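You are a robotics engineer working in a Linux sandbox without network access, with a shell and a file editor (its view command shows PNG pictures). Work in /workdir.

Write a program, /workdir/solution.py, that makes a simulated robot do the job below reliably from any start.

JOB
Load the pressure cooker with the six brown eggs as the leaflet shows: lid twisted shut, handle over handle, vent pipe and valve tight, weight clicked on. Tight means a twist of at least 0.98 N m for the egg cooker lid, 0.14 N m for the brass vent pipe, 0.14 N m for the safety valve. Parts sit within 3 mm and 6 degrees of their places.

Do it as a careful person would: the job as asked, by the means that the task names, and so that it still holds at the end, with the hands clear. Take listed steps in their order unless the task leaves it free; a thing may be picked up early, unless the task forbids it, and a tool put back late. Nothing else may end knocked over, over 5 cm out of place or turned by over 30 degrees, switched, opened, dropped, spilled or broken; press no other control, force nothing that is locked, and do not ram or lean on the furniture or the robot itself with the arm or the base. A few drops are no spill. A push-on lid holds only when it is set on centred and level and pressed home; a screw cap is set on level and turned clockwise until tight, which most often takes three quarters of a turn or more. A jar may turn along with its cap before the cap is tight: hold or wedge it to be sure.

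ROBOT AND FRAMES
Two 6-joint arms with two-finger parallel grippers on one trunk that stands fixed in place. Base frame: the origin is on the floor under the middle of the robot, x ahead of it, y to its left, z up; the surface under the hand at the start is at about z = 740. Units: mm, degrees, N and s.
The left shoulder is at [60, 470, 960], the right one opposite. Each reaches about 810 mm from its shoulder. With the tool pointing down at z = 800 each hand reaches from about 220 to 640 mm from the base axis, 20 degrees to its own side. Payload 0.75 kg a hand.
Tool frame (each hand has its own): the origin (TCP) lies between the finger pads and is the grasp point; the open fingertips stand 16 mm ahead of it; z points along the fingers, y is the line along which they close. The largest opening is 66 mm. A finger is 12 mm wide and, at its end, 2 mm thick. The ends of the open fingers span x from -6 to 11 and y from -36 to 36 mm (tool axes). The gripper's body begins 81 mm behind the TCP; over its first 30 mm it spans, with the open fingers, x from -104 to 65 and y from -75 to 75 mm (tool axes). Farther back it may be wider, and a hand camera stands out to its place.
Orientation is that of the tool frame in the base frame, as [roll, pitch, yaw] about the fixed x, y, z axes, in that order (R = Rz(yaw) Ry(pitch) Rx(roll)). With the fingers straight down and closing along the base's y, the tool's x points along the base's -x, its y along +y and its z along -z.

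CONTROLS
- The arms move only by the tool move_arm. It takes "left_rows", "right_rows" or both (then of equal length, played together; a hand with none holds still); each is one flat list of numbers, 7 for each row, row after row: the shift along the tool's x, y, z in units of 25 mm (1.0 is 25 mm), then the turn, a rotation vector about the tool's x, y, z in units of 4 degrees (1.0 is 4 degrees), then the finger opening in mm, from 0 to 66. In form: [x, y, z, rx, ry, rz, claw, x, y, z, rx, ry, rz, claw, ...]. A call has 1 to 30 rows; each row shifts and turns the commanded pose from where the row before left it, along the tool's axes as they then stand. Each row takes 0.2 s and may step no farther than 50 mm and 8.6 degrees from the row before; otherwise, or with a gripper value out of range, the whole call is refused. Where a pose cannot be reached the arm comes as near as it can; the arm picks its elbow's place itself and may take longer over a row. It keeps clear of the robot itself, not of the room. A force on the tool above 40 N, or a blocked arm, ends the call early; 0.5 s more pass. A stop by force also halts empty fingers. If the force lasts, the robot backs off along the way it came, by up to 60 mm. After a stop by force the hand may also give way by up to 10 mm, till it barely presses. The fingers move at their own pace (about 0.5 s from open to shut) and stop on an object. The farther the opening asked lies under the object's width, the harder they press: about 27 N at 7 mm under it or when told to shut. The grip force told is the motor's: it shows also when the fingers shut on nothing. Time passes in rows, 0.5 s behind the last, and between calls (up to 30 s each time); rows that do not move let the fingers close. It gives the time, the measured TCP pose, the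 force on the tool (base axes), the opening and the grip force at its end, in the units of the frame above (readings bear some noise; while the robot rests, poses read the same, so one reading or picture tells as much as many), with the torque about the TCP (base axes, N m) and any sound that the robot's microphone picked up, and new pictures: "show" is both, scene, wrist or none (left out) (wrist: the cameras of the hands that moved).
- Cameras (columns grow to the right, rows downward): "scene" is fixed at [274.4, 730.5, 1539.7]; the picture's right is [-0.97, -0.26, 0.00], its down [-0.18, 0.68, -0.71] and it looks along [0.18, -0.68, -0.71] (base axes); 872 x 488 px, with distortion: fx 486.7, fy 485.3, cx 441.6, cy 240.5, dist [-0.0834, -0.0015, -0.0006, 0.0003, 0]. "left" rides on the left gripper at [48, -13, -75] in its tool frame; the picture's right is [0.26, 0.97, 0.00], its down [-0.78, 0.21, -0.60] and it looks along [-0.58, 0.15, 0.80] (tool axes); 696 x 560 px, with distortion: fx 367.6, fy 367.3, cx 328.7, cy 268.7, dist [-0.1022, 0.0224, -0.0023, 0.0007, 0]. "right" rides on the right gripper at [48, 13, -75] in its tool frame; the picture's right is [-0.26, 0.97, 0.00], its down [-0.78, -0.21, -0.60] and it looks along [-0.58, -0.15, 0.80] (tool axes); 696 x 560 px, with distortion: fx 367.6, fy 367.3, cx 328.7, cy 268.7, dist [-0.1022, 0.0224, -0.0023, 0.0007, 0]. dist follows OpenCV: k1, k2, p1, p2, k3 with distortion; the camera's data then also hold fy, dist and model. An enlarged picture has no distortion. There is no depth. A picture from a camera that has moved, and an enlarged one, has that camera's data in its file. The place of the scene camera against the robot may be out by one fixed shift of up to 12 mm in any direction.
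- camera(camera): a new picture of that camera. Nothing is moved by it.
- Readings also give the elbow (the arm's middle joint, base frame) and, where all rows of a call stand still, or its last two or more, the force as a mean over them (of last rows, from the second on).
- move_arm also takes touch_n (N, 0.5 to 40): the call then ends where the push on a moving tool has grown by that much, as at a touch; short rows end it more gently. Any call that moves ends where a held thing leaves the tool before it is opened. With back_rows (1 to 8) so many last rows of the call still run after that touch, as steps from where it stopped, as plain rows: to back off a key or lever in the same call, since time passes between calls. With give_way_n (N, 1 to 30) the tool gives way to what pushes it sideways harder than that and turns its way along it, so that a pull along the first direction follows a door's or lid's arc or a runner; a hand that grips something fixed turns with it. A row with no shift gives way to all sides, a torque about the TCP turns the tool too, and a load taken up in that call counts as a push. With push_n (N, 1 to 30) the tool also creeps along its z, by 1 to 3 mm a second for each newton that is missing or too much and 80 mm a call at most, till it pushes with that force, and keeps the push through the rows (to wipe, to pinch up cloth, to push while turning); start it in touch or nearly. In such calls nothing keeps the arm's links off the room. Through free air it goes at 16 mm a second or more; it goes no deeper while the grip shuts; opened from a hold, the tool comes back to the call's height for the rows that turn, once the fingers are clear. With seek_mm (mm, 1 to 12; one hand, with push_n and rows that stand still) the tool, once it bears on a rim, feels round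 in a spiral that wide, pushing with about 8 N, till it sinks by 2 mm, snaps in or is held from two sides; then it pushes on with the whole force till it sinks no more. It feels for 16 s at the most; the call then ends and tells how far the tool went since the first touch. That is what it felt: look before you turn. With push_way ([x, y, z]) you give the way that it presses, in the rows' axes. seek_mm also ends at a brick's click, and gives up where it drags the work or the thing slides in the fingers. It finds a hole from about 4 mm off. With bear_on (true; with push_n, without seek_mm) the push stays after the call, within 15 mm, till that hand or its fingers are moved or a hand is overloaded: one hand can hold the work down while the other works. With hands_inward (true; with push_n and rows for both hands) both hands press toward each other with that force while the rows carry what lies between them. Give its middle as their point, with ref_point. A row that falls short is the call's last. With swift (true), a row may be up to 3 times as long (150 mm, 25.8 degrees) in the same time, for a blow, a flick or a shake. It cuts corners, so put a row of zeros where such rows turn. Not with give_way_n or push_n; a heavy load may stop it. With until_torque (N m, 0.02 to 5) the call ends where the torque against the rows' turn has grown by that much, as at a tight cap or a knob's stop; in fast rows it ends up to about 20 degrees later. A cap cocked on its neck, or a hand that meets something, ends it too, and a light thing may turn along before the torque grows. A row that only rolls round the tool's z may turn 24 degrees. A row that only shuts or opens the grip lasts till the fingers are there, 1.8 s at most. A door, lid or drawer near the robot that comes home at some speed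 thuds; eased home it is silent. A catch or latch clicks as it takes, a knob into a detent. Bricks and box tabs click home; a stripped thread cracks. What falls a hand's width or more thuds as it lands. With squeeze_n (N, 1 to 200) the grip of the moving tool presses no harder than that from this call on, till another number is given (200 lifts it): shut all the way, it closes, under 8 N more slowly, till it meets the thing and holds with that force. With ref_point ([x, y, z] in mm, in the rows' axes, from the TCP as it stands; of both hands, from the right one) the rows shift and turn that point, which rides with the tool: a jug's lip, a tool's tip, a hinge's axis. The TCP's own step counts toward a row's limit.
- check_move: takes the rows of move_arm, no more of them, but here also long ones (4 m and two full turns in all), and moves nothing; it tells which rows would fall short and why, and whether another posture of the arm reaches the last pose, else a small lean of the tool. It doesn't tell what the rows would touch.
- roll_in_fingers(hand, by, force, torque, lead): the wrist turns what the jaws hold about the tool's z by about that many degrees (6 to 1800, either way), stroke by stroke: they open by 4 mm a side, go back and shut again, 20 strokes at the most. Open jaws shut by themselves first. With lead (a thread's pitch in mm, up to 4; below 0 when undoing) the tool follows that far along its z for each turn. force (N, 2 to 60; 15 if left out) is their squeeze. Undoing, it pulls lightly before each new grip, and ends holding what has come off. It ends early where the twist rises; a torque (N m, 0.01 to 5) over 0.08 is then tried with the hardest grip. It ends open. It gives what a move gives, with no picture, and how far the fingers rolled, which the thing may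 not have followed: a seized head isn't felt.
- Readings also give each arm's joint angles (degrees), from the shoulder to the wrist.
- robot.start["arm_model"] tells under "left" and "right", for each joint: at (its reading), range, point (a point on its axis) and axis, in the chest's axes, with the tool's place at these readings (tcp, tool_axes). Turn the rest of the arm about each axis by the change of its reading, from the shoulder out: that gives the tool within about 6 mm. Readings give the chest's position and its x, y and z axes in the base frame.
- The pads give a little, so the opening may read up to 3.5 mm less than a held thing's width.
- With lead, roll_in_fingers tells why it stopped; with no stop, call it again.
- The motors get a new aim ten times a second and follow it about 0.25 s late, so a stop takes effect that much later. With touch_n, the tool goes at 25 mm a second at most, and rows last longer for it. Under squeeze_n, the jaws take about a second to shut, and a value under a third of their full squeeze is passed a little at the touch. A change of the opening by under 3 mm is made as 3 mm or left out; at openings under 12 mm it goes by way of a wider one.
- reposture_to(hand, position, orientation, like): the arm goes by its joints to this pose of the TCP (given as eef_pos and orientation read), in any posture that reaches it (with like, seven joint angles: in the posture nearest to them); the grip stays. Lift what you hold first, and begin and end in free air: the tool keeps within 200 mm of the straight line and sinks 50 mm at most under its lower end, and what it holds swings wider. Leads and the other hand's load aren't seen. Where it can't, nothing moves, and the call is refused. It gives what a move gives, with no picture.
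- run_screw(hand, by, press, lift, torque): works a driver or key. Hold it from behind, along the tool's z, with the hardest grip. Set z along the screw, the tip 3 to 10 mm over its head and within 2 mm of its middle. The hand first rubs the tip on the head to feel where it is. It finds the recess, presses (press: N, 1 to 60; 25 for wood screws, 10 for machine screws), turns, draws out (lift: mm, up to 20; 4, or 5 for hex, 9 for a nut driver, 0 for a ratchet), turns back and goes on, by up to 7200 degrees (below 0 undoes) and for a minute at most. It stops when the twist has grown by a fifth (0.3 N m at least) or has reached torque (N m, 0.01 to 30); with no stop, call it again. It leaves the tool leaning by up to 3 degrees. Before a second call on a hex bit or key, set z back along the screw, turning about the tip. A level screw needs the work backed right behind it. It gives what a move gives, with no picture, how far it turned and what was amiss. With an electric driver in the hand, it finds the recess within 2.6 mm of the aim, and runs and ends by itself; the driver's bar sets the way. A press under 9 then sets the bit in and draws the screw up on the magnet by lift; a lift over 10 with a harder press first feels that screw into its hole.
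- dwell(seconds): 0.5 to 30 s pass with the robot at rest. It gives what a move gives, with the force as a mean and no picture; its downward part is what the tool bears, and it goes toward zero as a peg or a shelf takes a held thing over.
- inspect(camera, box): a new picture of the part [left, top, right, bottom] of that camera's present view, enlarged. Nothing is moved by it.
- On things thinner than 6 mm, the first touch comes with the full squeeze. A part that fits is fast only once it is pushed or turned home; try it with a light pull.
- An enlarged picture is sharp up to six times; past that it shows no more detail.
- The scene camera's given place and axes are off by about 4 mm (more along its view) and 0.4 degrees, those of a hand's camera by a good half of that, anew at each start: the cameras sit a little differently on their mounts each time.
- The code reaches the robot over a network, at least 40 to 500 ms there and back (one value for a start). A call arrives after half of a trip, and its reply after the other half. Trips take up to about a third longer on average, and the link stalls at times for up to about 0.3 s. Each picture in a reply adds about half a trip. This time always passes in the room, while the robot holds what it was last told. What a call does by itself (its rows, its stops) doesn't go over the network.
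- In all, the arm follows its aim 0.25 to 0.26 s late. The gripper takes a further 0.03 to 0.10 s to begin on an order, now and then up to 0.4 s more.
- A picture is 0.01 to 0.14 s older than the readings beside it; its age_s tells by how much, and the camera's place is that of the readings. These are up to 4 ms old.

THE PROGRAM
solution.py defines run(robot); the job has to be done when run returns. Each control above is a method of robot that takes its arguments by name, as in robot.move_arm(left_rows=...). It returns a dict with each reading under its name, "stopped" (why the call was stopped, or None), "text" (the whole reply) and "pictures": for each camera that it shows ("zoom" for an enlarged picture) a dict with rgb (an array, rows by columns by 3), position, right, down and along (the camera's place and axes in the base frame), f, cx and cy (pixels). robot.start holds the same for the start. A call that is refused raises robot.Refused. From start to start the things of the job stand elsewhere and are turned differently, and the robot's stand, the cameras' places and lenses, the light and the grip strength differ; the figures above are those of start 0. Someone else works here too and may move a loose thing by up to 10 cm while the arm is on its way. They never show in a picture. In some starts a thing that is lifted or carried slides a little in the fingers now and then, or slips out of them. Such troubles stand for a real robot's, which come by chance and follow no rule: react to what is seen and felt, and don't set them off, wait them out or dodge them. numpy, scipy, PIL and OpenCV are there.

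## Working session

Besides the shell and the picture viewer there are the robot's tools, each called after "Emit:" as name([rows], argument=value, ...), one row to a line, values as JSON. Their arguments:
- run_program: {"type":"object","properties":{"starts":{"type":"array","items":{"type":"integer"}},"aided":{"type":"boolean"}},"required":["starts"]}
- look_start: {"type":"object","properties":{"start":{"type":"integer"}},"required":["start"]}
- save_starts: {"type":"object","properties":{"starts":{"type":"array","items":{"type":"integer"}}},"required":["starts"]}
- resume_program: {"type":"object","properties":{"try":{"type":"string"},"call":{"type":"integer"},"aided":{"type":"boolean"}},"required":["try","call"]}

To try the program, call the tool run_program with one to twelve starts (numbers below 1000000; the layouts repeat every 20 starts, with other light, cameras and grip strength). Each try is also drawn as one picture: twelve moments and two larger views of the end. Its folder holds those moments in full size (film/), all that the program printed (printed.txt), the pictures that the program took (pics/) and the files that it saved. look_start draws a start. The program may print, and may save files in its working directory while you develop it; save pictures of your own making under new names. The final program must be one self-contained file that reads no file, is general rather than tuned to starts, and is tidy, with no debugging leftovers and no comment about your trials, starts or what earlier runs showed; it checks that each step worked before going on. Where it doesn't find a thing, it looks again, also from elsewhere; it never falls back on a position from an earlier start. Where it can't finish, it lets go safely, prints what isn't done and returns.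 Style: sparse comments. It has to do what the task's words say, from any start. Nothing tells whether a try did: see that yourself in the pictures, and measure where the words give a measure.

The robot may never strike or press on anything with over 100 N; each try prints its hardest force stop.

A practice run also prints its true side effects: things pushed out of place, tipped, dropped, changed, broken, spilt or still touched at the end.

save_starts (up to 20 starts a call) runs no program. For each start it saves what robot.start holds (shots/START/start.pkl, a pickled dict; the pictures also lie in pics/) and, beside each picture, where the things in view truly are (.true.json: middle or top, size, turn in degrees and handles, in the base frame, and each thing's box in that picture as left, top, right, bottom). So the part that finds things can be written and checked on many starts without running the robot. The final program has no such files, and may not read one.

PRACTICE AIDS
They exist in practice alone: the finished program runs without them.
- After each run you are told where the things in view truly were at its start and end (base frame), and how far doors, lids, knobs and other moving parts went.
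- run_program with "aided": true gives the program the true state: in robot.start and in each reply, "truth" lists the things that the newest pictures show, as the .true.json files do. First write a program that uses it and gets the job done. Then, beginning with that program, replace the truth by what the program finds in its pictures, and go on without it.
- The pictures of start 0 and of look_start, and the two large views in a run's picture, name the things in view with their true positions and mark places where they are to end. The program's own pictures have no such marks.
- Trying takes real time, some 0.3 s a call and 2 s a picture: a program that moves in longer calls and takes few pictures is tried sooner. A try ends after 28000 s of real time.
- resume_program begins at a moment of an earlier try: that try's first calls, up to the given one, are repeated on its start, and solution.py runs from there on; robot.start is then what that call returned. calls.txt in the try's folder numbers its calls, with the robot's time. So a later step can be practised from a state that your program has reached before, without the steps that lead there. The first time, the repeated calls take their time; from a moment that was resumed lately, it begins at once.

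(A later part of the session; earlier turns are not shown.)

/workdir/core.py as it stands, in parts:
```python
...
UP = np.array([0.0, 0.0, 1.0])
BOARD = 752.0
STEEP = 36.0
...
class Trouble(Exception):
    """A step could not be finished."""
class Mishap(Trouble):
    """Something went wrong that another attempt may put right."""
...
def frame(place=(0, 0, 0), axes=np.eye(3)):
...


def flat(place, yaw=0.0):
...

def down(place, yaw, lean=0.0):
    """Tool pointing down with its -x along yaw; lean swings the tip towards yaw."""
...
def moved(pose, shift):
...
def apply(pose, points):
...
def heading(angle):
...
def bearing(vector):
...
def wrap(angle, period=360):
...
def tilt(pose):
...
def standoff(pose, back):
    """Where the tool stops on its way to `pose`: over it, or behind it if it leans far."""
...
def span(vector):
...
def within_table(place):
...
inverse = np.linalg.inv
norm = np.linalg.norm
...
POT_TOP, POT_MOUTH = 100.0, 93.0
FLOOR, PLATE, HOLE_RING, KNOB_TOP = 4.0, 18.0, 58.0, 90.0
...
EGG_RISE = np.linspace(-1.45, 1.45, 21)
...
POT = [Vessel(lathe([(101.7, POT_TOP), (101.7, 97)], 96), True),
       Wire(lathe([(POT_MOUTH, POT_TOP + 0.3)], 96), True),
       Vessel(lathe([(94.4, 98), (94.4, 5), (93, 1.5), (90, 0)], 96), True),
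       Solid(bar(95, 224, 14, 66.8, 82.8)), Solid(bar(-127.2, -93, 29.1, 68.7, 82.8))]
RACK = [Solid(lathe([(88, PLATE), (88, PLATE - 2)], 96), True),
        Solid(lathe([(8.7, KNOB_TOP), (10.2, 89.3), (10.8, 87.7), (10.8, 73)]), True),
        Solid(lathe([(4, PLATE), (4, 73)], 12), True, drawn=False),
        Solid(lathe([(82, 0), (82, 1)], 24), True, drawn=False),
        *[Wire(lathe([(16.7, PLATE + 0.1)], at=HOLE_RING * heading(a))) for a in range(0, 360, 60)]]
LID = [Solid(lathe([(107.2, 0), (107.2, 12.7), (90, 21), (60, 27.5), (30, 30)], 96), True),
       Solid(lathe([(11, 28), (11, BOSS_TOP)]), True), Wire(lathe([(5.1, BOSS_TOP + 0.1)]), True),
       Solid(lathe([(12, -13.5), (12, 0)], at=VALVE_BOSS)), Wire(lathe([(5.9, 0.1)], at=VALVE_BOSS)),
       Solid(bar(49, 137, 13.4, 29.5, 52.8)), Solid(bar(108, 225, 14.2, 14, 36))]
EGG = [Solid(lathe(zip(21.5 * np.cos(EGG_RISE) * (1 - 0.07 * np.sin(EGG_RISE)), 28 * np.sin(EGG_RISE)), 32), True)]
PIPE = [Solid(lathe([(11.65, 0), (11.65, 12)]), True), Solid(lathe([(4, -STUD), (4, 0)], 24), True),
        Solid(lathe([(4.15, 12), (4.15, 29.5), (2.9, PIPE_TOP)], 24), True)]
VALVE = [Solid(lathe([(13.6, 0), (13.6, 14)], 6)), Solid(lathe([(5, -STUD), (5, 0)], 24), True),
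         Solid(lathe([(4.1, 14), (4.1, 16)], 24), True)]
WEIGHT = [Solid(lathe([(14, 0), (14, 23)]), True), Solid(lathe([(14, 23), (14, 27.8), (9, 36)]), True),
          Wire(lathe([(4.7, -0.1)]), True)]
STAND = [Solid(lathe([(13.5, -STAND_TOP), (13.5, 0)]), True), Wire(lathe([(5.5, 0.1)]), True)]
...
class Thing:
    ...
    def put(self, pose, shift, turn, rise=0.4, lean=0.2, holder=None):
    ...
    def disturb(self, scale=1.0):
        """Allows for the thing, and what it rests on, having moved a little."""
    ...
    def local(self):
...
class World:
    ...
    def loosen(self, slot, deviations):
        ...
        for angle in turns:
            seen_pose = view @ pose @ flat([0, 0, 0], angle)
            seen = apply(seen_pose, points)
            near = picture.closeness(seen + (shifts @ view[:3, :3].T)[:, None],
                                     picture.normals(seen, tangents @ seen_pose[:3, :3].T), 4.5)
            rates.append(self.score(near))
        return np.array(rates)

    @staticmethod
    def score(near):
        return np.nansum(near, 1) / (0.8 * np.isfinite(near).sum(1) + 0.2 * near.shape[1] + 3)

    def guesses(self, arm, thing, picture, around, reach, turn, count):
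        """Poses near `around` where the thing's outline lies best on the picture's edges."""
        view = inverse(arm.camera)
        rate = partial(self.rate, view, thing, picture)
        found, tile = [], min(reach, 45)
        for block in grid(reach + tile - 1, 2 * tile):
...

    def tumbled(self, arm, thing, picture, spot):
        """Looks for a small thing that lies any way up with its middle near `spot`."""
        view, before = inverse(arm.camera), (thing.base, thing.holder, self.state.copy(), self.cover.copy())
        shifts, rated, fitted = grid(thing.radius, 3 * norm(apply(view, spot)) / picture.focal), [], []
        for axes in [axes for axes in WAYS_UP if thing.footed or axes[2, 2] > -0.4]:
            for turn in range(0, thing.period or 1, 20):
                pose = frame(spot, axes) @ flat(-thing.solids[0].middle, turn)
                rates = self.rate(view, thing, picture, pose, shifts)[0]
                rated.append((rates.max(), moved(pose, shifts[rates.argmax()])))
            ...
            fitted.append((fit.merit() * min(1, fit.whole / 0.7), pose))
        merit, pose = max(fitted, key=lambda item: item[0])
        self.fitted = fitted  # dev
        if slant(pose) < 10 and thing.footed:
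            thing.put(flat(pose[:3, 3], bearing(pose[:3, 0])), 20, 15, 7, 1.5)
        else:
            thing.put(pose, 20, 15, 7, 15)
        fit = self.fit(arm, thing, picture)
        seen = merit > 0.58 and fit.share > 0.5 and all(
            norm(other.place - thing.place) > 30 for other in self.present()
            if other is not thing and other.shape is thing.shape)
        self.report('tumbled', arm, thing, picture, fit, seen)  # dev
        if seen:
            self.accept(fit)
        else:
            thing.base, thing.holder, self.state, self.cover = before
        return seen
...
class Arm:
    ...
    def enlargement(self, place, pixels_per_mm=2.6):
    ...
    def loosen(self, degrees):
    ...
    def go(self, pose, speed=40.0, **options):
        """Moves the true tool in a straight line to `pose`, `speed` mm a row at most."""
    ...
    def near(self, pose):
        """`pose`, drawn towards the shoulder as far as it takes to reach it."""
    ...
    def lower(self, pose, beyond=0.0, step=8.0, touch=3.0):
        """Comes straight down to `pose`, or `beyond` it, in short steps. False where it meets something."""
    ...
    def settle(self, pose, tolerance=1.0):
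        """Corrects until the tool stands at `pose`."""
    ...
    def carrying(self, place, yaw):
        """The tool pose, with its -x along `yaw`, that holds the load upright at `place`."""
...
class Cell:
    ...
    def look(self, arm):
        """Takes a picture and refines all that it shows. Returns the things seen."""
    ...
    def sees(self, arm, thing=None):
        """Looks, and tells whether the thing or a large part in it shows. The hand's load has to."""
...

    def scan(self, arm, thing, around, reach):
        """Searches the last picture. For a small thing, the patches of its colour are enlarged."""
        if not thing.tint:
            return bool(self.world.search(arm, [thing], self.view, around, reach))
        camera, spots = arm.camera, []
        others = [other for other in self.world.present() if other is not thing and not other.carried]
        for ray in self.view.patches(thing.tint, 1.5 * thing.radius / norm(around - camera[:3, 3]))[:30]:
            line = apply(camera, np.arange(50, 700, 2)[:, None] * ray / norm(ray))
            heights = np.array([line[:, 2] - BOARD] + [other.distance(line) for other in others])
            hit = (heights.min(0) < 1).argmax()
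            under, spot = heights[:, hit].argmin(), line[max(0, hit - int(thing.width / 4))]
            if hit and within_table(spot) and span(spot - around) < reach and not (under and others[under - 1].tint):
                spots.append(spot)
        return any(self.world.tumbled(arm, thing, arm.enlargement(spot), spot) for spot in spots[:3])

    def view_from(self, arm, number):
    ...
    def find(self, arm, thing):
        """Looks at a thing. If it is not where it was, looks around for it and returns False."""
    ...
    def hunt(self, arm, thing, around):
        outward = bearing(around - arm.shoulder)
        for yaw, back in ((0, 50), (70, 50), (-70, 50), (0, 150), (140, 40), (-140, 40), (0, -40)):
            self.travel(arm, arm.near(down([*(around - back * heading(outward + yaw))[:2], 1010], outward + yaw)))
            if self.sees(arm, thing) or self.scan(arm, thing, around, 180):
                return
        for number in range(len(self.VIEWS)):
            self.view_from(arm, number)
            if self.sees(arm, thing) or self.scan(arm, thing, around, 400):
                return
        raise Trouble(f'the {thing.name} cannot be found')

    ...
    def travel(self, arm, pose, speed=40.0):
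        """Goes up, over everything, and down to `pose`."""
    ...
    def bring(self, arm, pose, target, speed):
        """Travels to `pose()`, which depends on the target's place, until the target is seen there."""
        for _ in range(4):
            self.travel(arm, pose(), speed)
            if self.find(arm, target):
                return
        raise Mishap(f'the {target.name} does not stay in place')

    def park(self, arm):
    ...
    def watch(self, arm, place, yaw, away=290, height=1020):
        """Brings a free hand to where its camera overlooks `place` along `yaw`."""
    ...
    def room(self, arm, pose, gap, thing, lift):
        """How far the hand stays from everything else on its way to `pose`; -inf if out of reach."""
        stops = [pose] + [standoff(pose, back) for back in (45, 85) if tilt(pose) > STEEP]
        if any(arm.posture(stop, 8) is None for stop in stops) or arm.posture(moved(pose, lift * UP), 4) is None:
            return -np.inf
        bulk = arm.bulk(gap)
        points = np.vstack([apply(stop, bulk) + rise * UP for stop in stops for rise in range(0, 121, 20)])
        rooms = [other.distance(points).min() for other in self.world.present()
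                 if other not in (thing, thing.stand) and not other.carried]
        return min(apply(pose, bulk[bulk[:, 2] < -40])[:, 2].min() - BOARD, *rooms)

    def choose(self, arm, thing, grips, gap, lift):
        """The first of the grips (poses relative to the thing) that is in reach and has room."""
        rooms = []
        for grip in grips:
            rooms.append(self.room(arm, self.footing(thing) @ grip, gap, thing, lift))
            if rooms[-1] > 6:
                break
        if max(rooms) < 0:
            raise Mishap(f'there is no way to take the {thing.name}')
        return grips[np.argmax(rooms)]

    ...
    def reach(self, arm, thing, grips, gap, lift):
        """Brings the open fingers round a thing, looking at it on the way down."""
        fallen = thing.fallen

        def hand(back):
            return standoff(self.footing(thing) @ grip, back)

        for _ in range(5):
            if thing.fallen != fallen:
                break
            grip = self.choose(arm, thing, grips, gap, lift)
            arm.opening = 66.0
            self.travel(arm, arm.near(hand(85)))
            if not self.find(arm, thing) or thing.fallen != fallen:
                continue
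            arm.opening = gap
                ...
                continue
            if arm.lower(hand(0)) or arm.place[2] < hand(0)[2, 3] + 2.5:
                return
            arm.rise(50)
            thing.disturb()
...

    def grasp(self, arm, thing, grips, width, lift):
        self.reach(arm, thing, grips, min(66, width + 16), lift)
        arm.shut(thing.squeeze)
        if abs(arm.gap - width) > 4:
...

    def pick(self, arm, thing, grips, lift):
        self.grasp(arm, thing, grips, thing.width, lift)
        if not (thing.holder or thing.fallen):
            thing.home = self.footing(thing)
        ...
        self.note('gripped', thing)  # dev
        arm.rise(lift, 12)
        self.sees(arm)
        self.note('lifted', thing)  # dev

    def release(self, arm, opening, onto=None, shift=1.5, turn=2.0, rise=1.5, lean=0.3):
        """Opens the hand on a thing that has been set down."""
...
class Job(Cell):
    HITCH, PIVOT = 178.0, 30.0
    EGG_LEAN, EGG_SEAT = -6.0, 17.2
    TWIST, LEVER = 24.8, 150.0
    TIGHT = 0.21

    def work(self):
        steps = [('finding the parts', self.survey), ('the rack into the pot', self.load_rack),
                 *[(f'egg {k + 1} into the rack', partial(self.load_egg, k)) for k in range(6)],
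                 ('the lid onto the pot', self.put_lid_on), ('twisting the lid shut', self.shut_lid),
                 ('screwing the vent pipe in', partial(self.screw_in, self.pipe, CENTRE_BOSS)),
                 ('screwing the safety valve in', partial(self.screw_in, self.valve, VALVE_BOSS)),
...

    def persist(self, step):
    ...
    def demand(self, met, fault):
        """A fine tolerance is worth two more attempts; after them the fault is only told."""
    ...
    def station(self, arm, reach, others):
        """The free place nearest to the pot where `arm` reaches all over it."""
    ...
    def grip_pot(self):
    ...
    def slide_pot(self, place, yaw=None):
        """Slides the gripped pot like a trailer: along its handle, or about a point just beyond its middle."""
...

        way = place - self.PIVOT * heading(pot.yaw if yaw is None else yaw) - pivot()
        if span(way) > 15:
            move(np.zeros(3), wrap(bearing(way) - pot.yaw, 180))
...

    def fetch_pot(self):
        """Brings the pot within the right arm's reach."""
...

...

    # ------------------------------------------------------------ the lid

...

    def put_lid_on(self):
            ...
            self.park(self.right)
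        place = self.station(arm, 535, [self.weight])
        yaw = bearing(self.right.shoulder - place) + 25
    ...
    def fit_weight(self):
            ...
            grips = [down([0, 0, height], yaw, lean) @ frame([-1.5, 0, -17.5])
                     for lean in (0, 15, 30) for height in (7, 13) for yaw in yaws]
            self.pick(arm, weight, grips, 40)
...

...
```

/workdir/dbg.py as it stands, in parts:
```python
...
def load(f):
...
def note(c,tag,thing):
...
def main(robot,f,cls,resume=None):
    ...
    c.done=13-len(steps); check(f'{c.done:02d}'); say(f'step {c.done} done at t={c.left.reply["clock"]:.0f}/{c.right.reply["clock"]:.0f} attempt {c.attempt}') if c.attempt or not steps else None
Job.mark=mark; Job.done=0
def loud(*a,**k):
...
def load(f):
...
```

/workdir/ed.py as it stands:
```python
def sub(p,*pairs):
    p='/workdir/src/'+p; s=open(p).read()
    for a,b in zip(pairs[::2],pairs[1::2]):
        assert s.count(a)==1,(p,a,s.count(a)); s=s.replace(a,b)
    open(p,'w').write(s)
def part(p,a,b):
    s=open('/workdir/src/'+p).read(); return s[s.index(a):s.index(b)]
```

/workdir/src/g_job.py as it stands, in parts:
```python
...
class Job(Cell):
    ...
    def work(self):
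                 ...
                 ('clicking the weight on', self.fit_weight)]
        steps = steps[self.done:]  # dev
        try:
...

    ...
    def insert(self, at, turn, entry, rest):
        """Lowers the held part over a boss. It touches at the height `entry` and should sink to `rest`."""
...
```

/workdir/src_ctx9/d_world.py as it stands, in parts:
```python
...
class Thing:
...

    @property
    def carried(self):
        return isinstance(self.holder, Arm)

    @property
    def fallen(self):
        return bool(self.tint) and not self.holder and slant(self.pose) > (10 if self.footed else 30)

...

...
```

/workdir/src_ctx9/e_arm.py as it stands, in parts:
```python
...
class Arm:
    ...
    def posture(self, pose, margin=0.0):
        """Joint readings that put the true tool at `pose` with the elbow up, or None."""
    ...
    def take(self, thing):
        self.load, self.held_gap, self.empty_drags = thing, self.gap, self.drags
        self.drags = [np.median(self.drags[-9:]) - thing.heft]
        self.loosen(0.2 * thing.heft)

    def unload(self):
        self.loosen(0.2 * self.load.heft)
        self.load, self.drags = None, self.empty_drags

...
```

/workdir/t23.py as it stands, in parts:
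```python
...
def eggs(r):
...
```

```bash
cd /workdir && cat > e1.py <<'E'
from ed import *
sub('b_shapes.py','(1 - 0.07 * np.sin(EGG_RISE))','(1 - 0.08 * np.sin(EGG_RISE))')
sub('g_job.py',
"""                 *[(f'egg {k + 1} into the rack', partial(self.load_egg, k)) for k in range(6)],
""","""                 *[(f'egg {k + 1} into the rack', partial(self.load_egg, k)) for k in range(6)],
                 ('checking rack and eggs', self.check_load),
""",
"    EGG_LEAN, EGG_SEAT = -6.0, 17.2\n","    EGG_LEAN, EGG_SEAT, HOLES = -6.0, 17.2, (0, 120, 240, 60, 180, 300)\n",
"        if span(way) > 15:","        if span(way) > 17:",
part('g_job.py','    def fetch_pot','    # ------------------------------------------------------------ the lid'),
'''    def skew(self):
        """At 30, the hand would have to face its own shoulder over one hole, which the wrist cannot do."""
        return wrap(self.pot.yaw - bearing(self.pot.place - self.right.shoulder), 60)

    def fetch_pot(self):
        """Brings every hole in the pot within the right arm's reach."""
        pot, others = self.pot, (self.lid, self.rack, self.weight, *self.eggs)
        for _ in range(4):
            place = pot.place
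            if span(place - self.right.shoulder) > 548:
                place = self.station(self.right, 522, [thing for thing in others if not self.in_pot(thing)])
            there = span(place - pot.place) < 22
            if there and abs(self.skew()) < 15:
                return
            self.grip_pot()
            self.slide_pot(*((pot.place, pot.yaw - self.skew()) if there else (place,)))
        raise Trouble('the pot does not come within reach')

    # ------------------------------------------------------------ rack and eggs

    def rack_turn(self):
        return wrap(self.rack.yaw - self.pot.yaw - 30, 60)

    def rack_centred(self):
        return span(self.rack.place - self.pot.place) < 2.3 and abs(self.rack_turn()) < 2.5

    def load_rack(self):
        arm, rack, pot = self.right, self.rack, self.pot
        self.fetch_pot()
        inside, outward = self.in_pot(rack), bearing(rack.place - arm.shoulder) - rack.yaw
        grips = [down([0, 0, 86], outward + turn, lean) @ frame([-3, 0, 0])
                 for lean in (0, 12, 24) for turn in (0, 30, -30)]
        self.pick(arm, rack, grips, 12 if inside else 120)
        self.watch(self.left, pot.place, -75)
        self.find(self.left, pot)
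        yaw = rack.yaw - self.rack_turn() - pot.yaw

        def hand(height):
            return flat(pot.place + height * UP, pot.yaw + yaw) @ inverse(rack.local)

        if not inside:
            self.travel(arm, hand(POT_TOP + 35), 25)
            self.sees(arm)
            if not self.find(self.left, pot):
                raise Mishap('the pot was moved')
        if inside or arm.lower(hand(60)) and self.sees(arm, rack) and arm.lower(hand(FLOOR + 12)):
            self.sees(arm)
            arm.settle(hand(FLOOR + 8), 0.7)
            arm.lower(hand(FLOOR), 6, 3)
        self.sees(arm)
        self.note('set down', rack)  # dev
        if rack.place[2] > BOARD + FLOOR + 6:
            raise Mishap('the rack does not go down into the pot')
        self.release(arm, 45, pot)
        rack.put(flat([*rack.place[:2], pot.place[2] + FLOOR], rack.yaw), 1.5, 2, 0.5, 0.2, pot)
        arm.rise(90)
        self.look(self.left)
        self.park(self.left)
        seen = rack in self.look(arm)
        self.note(f'left {rack.local[:3, 3]} {self.rack_turn():.1f}', rack)  # dev
        self.note('left', pot)  # dev
        self.demand(seen and self.rack_centred(), 'the rack is not centred in the pot')

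    def hole(self, number):
        """Where an egg sits, and the way from there to the pot's middle."""
        way = heading(self.pot.yaw + 30 + self.rack_turn() + self.HOLES[number])
        return self.rack.place + HOLE_RING * way + (PLATE + self.EGG_SEAT) * UP, bearing(-way)

    def egg_seated(self, number, lean):
        return norm(self.eggs[number].place - self.hole(number)[0]) < 3 and tilt(self.eggs[number].pose) < lean

    def egg_grips(self, number):
        """Between other eggs, only fingers that reach less deep have room to open."""
        egg, shoulder, (place, inward) = self.eggs[number], self.right.shoulder, self.hole(number)
        if self.in_pot(egg):
            first = bearing(self.pot.place - egg.place)
        else:
            first = bearing(egg.place - shoulder) + np.clip(wrap(inward - bearing(place - shoulder)), -130, 130)
        crowded = any(span(other.place - place) < 75 for other in self.eggs)
        return [down([0, 0, -1.5], first + turn, self.EGG_LEAN) @ frame([-1, 0, -10] if crowded else [-3, 0, -7])
                for turn in sorted(range(-180, 180, 15), key=abs)]

    def load_egg(self, number):
        arm, egg = self.right, self.eggs[number]
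        self.fetch_pot()
        self.pick(arm, egg, self.egg_grips(number), 45)

        def hand(height):
            place, yaw = self.hole(number)
            pose = down([0, 0, 0], yaw, self.EGG_LEAN)
            if tilt(pose @ egg.local) > 3.5:
                return arm.carrying(place + height * UP, yaw)
            return moved(pose, place + height * UP - apply(pose, egg.local[:3, 3]))

        if not self.in_pot(egg):
            self.bring(arm, partial(hand, 100), self.pot, 28)
        self.bring(arm, partial(hand, 55), self.pot, 12)
        self.note(f'over room {self.room(arm, hand(0), 50, self.rack, 0):.1f} {egg.local[:3, 3]}', egg)  # dev
        self.demand(self.room(arm, hand(0), 50, self.rack, 0) > -1, 'the egg sits badly in the fingers')
        if arm.lower(hand(10)):
            arm.settle(hand(6), 0.8)
            arm.lower(hand(0), 1, 3)
        self.note(f'set down {egg.place - self.hole(number)[0]}', egg)  # dev
        if norm(egg.place - self.hole(number)[0]) > 5:
            self.sees(arm)
            if norm(egg.place - self.hole(number)[0]) > 5:
                raise Mishap('the egg does not go into its hole')
        self.release(arm, 50, self.rack, lean=4)
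        self.rack.disturb(0.2)
        arm.rise(8, 5)
        arm.rise(90, 10)
        seen = egg in self.look(arm)
        self.note(f'left {seen} {egg.place - self.hole(number)[0]}', egg)  # dev
        self.demand(seen and self.egg_seated(number, 9), f'egg {number + 1} does not sit in its hole')

    def check_load(self):
        """Only a slanting view shows whether an egg leans, so the pot is looked into from three sides."""
        arm, pot, seen = self.right, self.pot, []
        self.fetch_pot()
        for egg in self.eggs:
            self.world.loosen(egg.slot, [1, 1, 0.5, 4, 4, 0])
        for turn in (120, 0, -120):
            self.watch(arm, pot.place, bearing(pot.place - arm.shoulder) + self.skew() + turn, 45, 905)
            seen += self.look(arm)
        for egg in self.eggs: self.note(f'checked {egg in seen} {egg.place - self.hole(self.eggs.index(egg))[0]}', egg)  # dev
        self.note(f'checked {self.rack.local[:3, 3]} {self.rack_turn():.1f}', self.rack)  # dev
        self.note('checked', pot)  # dev
        if self.rack not in seen and not self.find(arm, pot):
            raise Mishap('the pot was moved')
        redo = [partial(self.load_egg, number) for number, egg in enumerate(self.eggs)
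                if not (egg in seen and self.egg_seated(number, 5))] + [self.load_rack] * (not self.rack_centred())
        if redo and self.attempt < 2:
            for step in redo:
                self.persist(step)
            raise Mishap('rack and eggs have been set right and need another look')
        self.demand(not redo, 'an egg leans, or the rack is off the middle')

''',
"self.station(arm, 535, [self.weight])","self.station(arm, 530, [self.weight])",
"for lean in (0, 15, 30) for height in (7, 13)","for lean in (0, 15, 30, 48) for height in (7, 13)",
)
sub('f_cell.py',
'''    def scan(self, arm, thing, around, reach):''','''    def scan(self, arm, thing, around, reach, least=0.67):''',
'''            if hit and within_table(spot) and span(spot - around) < reach and not (under and others[under - 1].tint):
                spots.append(spot)
        return any(self.world.tumbled(arm, thing, arm.enlargement(spot), spot) for spot in spots[:3])
''','''            taken = under and others[under - 1] is not thing.stand and others[under - 1].radius < 50
            if hit and within_table(spot) and span(spot - around) < reach and not taken:
                spots.append(spot)
        return any(self.world.tumbled(arm, thing, arm.enlargement(spot), spot, least) for spot in spots[:3])
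''',
'''self.scan(arm, thing, around, 400):
                return
        raise''','''self.scan(arm, thing, around, 400, 0.58):
                return
        raise''',
'''            self.travel(arm, pose(), speed)''','''            self.travel(arm, arm.near(pose()), speed)''',
'''        points = np.vstack([apply(stop, bulk) + rise * UP for stop in stops for rise in range(0, 121, 20)])
''','''        points = np.vstack([apply(stop, bulk) + rise * UP for stop in stops
                            for rise in (range(0, 121, 20) if stop is stops[-1] else (0, 10))])
''',
"if max(rooms) < 0:","if max(rooms) < -2:",
'''            if arm.lower(hand(0)) or arm.place[2] < hand(0)[2, 3] + 2.5:
                return
''','''            if arm.lower(hand(0)) or arm.place[2] < hand(0)[2, 3] + 2.5:
                return hand(0)
''',
'''        self.reach(arm, thing, grips, min(66, width + 16), lift)
''','''        play = 8 if thing in self.eggs and self.in_pot(thing) else 16
        pose = self.reach(arm, thing, grips, min(66, width + play), lift)
        if thing in self.eggs:
            arm.settle(pose, 0.8)
''',
"        if not (thing.holder or thing.fallen):","        if not (self.in_pot(thing) or thing.fallen):",
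'''        arm.rise(lift, 12)
''','''        if tilt(arm.pose) > STEEP:
            arm.rise(12, 6)
            arm.go(arm.near(standoff(arm.pose, 70)), 12)
        else:
            arm.rise(lift, 12)
''',
'''    @staticmethod
    def footing''','''    def in_pot(self, thing):
        """Whether the thing is in the pot, or on or over it."""
        return span(thing.place - self.pot.place) < POT_MOUTH

    @staticmethod
    def footing''',
)
sub('d_world.py','def tumbled(self, arm, thing, picture, spot):','def tumbled(self, arm, thing, picture, spot, least):',"merit > 0.58 and","merit > least and")
E
python3 e1.py && python3 build.py && grep -n "13" dbg.py | head; python3 -c "
from core import *
for n,s in (('POT',POT),('RACK',RACK),('LID',LID),('EGG',EGG),('PIPE',PIPE),('VALVE',VALVE),('WEIGHT',WEIGHT),('STAND',STAND)): print(n,s[0].radius)"; cat droptest.py
```

```text
90:        line=f'   {t.name:13s}{t.place} yaw {t.yaw%(t.period or 360):.1f} tilt {tilt(t.pose):.1f}'
156:    c.done=13-len(steps); check(f'{c.done:02d}'); say(f'step {c.done} done at t={c.left.reply["clock"]:.0f}/{c.right.reply["clock"]:.0f} attempt {c.attempt}') if c.attempt or not steps else None
POT 101.71106134536205
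RACK 88.0056816347672
LID 108.24435320144882
EGG 27.936291284748314
PIPE 13.104293189638273
VALVE 15.295751043999116
WEIGHT 18.117670931993437
STAND 14.77328670269416
import sys; sys.path.insert(0,'/workdir')
from dbg import *
def job(c):
    c.survey(); check('survey'); a=c.left
    rng=np.random.default_rng(int(abs(D.robot.start['left_eef_pos'][0])*10))
    for part in (c.pipe,c.valve,c.weight):
        grips=c.collar_grips(part) if part.stand else [down([0,0,7],yaw)@frame([-1.5,0,-17.5]) for yaw in (0,30,-30)]
        c.pick(a,part,grips,40)
        a.go(moved(a.pose,[rng.uniform(10,25),rng.uniform(-10,10),5])@frame(axes=rot([0,0 if part.stand else 40,0])),20)
        a.relax(); a.fingers(40,3) if False else None
        try: a.fingers(40,3); a.send([a.command]*3); raise Mishap('dropped')
        except Mishap: a.held_gap=99
        truth(c,[part.name]); check('drop'+part.name[-4:])
        for k in range(3):
            try: c.recover(); c.retrieve(); break
            except Mishap as m: say('again',m)
        truth(c,[part.name]); c.note('end',part); say(part.name,'done',D.calls)
def run(robot): main(robot,job,Job)
```

```bash
cd /workdir && cat > e2.py <<'E'
from ed import *
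sub('g_job.py',
"steps = steps[self.done:]  # dev","steps = steps[self.done:self.upto]  # dev",
"        inside, outward = self.in_pot(rack), bearing(rack.place - arm.shoulder) - rack.yaw\n",
"        inside = self.in_pot(rack) and rack.place[2] < BOARD + FLOOR + 6\n        outward = bearing(rack.place - arm.shoulder) - rack.yaw\n",
"        crowded = any(span(other.place - place) < 75 for other in self.eggs)\n","        crowded = self.in_pot(egg) or any(span(other.place - place) < 75 for other in self.eggs)\n")
sub('f_cell.py',"if stop is stops[-1] else (0, 10)","if stop is stops[-1] or arm.load else (0, 10)")
sub('d_world.py','''    @property
    def waist(self):''','''    @property
    def burden(self):
        return self.heft + sum(other.heft for other in self.world.things if other.holder is self)

    @property
    def waist(self):''')
sub('e_arm.py',"- thing.heft]","- thing.burden]","0.2 * thing.heft","0.2 * thing.burden","0.2 * self.load.heft","0.2 * self.load.burden")
E
python3 e2.py && python3 build.py && sed -i 's/c.done=13-len(steps)/c.done+=1/; s/Job.done=0/Job.done=0; Job.upto=None/' dbg.py && cat > solution.py <<'E'
import sys; sys.path.insert(0,'/workdir')
from dbg import *
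Job.upto=9
def run(robot): main(robot,Job.work,Job)
E
python3 - <<'E'
from dbg import *
c=load('runs/042_start43/ck_08.pkl')[0]; a=c.right
for turn in (120,0,-120):
    yaw=bearing(c.pot.place-a.shoulder)+c.skew()+turn
    p=down([*(c.pot.place-45*heading(yaw))[:2],905],yaw,10); print(a.posture(p),a.near(p)[:3,3]-p[:3,3])
E
```

```text
[  35.2   49.3   42.3   10.    94.9 -126.7] [0. 0. 0.]
[42.  21.4 91.1  2.3 57.9 -0.2] [0. 0. 0.]
[ 49.2  48.6  43.5  -5.9  94.1 127.1] [0. 0. 0.]
```

```bash
cd /workdir; cat solution.py; ls; wc -l src/*.py; cat build.py
```

```text
import sys; sys.path.insert(0,'/workdir')
from dbg import *
Job.upto=9
def run(robot): main(robot,Job.work,Job)
__pycache__
a.txt
b.txt
ba.pkl
ba.py
ba2.pkl
ba2.py
build.py
core.py
core_old.py
crop.py
crop2.py
dbg.py
dev.py
droptest.py
e1.py
e2.py
ed.py
final.py
fing.pkl
fing.py
fm.py
geo.py
jl.py
jt.py
lidx.py
mont.py
n1.pkl
n1a.pkl
n2.pkl
n2a.pkl
old_sol031.py
pics
res.sh
runs
s1.pkl
s2.pkl
shapefit.py
shots
solution.py
src
src_ctx5
src_ctx7a
src_ctx8
src_ctx9
st.pkl
start0
t1.py
t10.py
t11.py
t12.py
t13.py
t14.py
t15.py
t16.py
t17.py
t18.py
t19.py
t2.py
t20.py
t21.py
t22.py
t23.py
t24.py
t25.py
t26.npy
t26.py
t27.py
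t28.pkl
t28.py
t29.py
t3.py
t30.py
t4.py
t5.py
t6.py
t7.py
t8.py
t9.py
whole.py
  125 src/a_base.py
  154 src/b_shapes.py
   86 src/c_picture.py
  352 src/d_world.py
  332 src/e_arm.py
  352 src/f_cell.py
  496 src/g_job.py
    4 src/z_run.py
 1901 total
import glob,sys
s=''.join(open(f).read() for f in sorted(glob.glob('/workdir/src/*.py')))
open('/workdir/core.py','w').write(s)
open('/workdir/final.py','w').write(''.join(l for l in s.splitlines(True) if not l.rstrip().endswith('# dev')))
```

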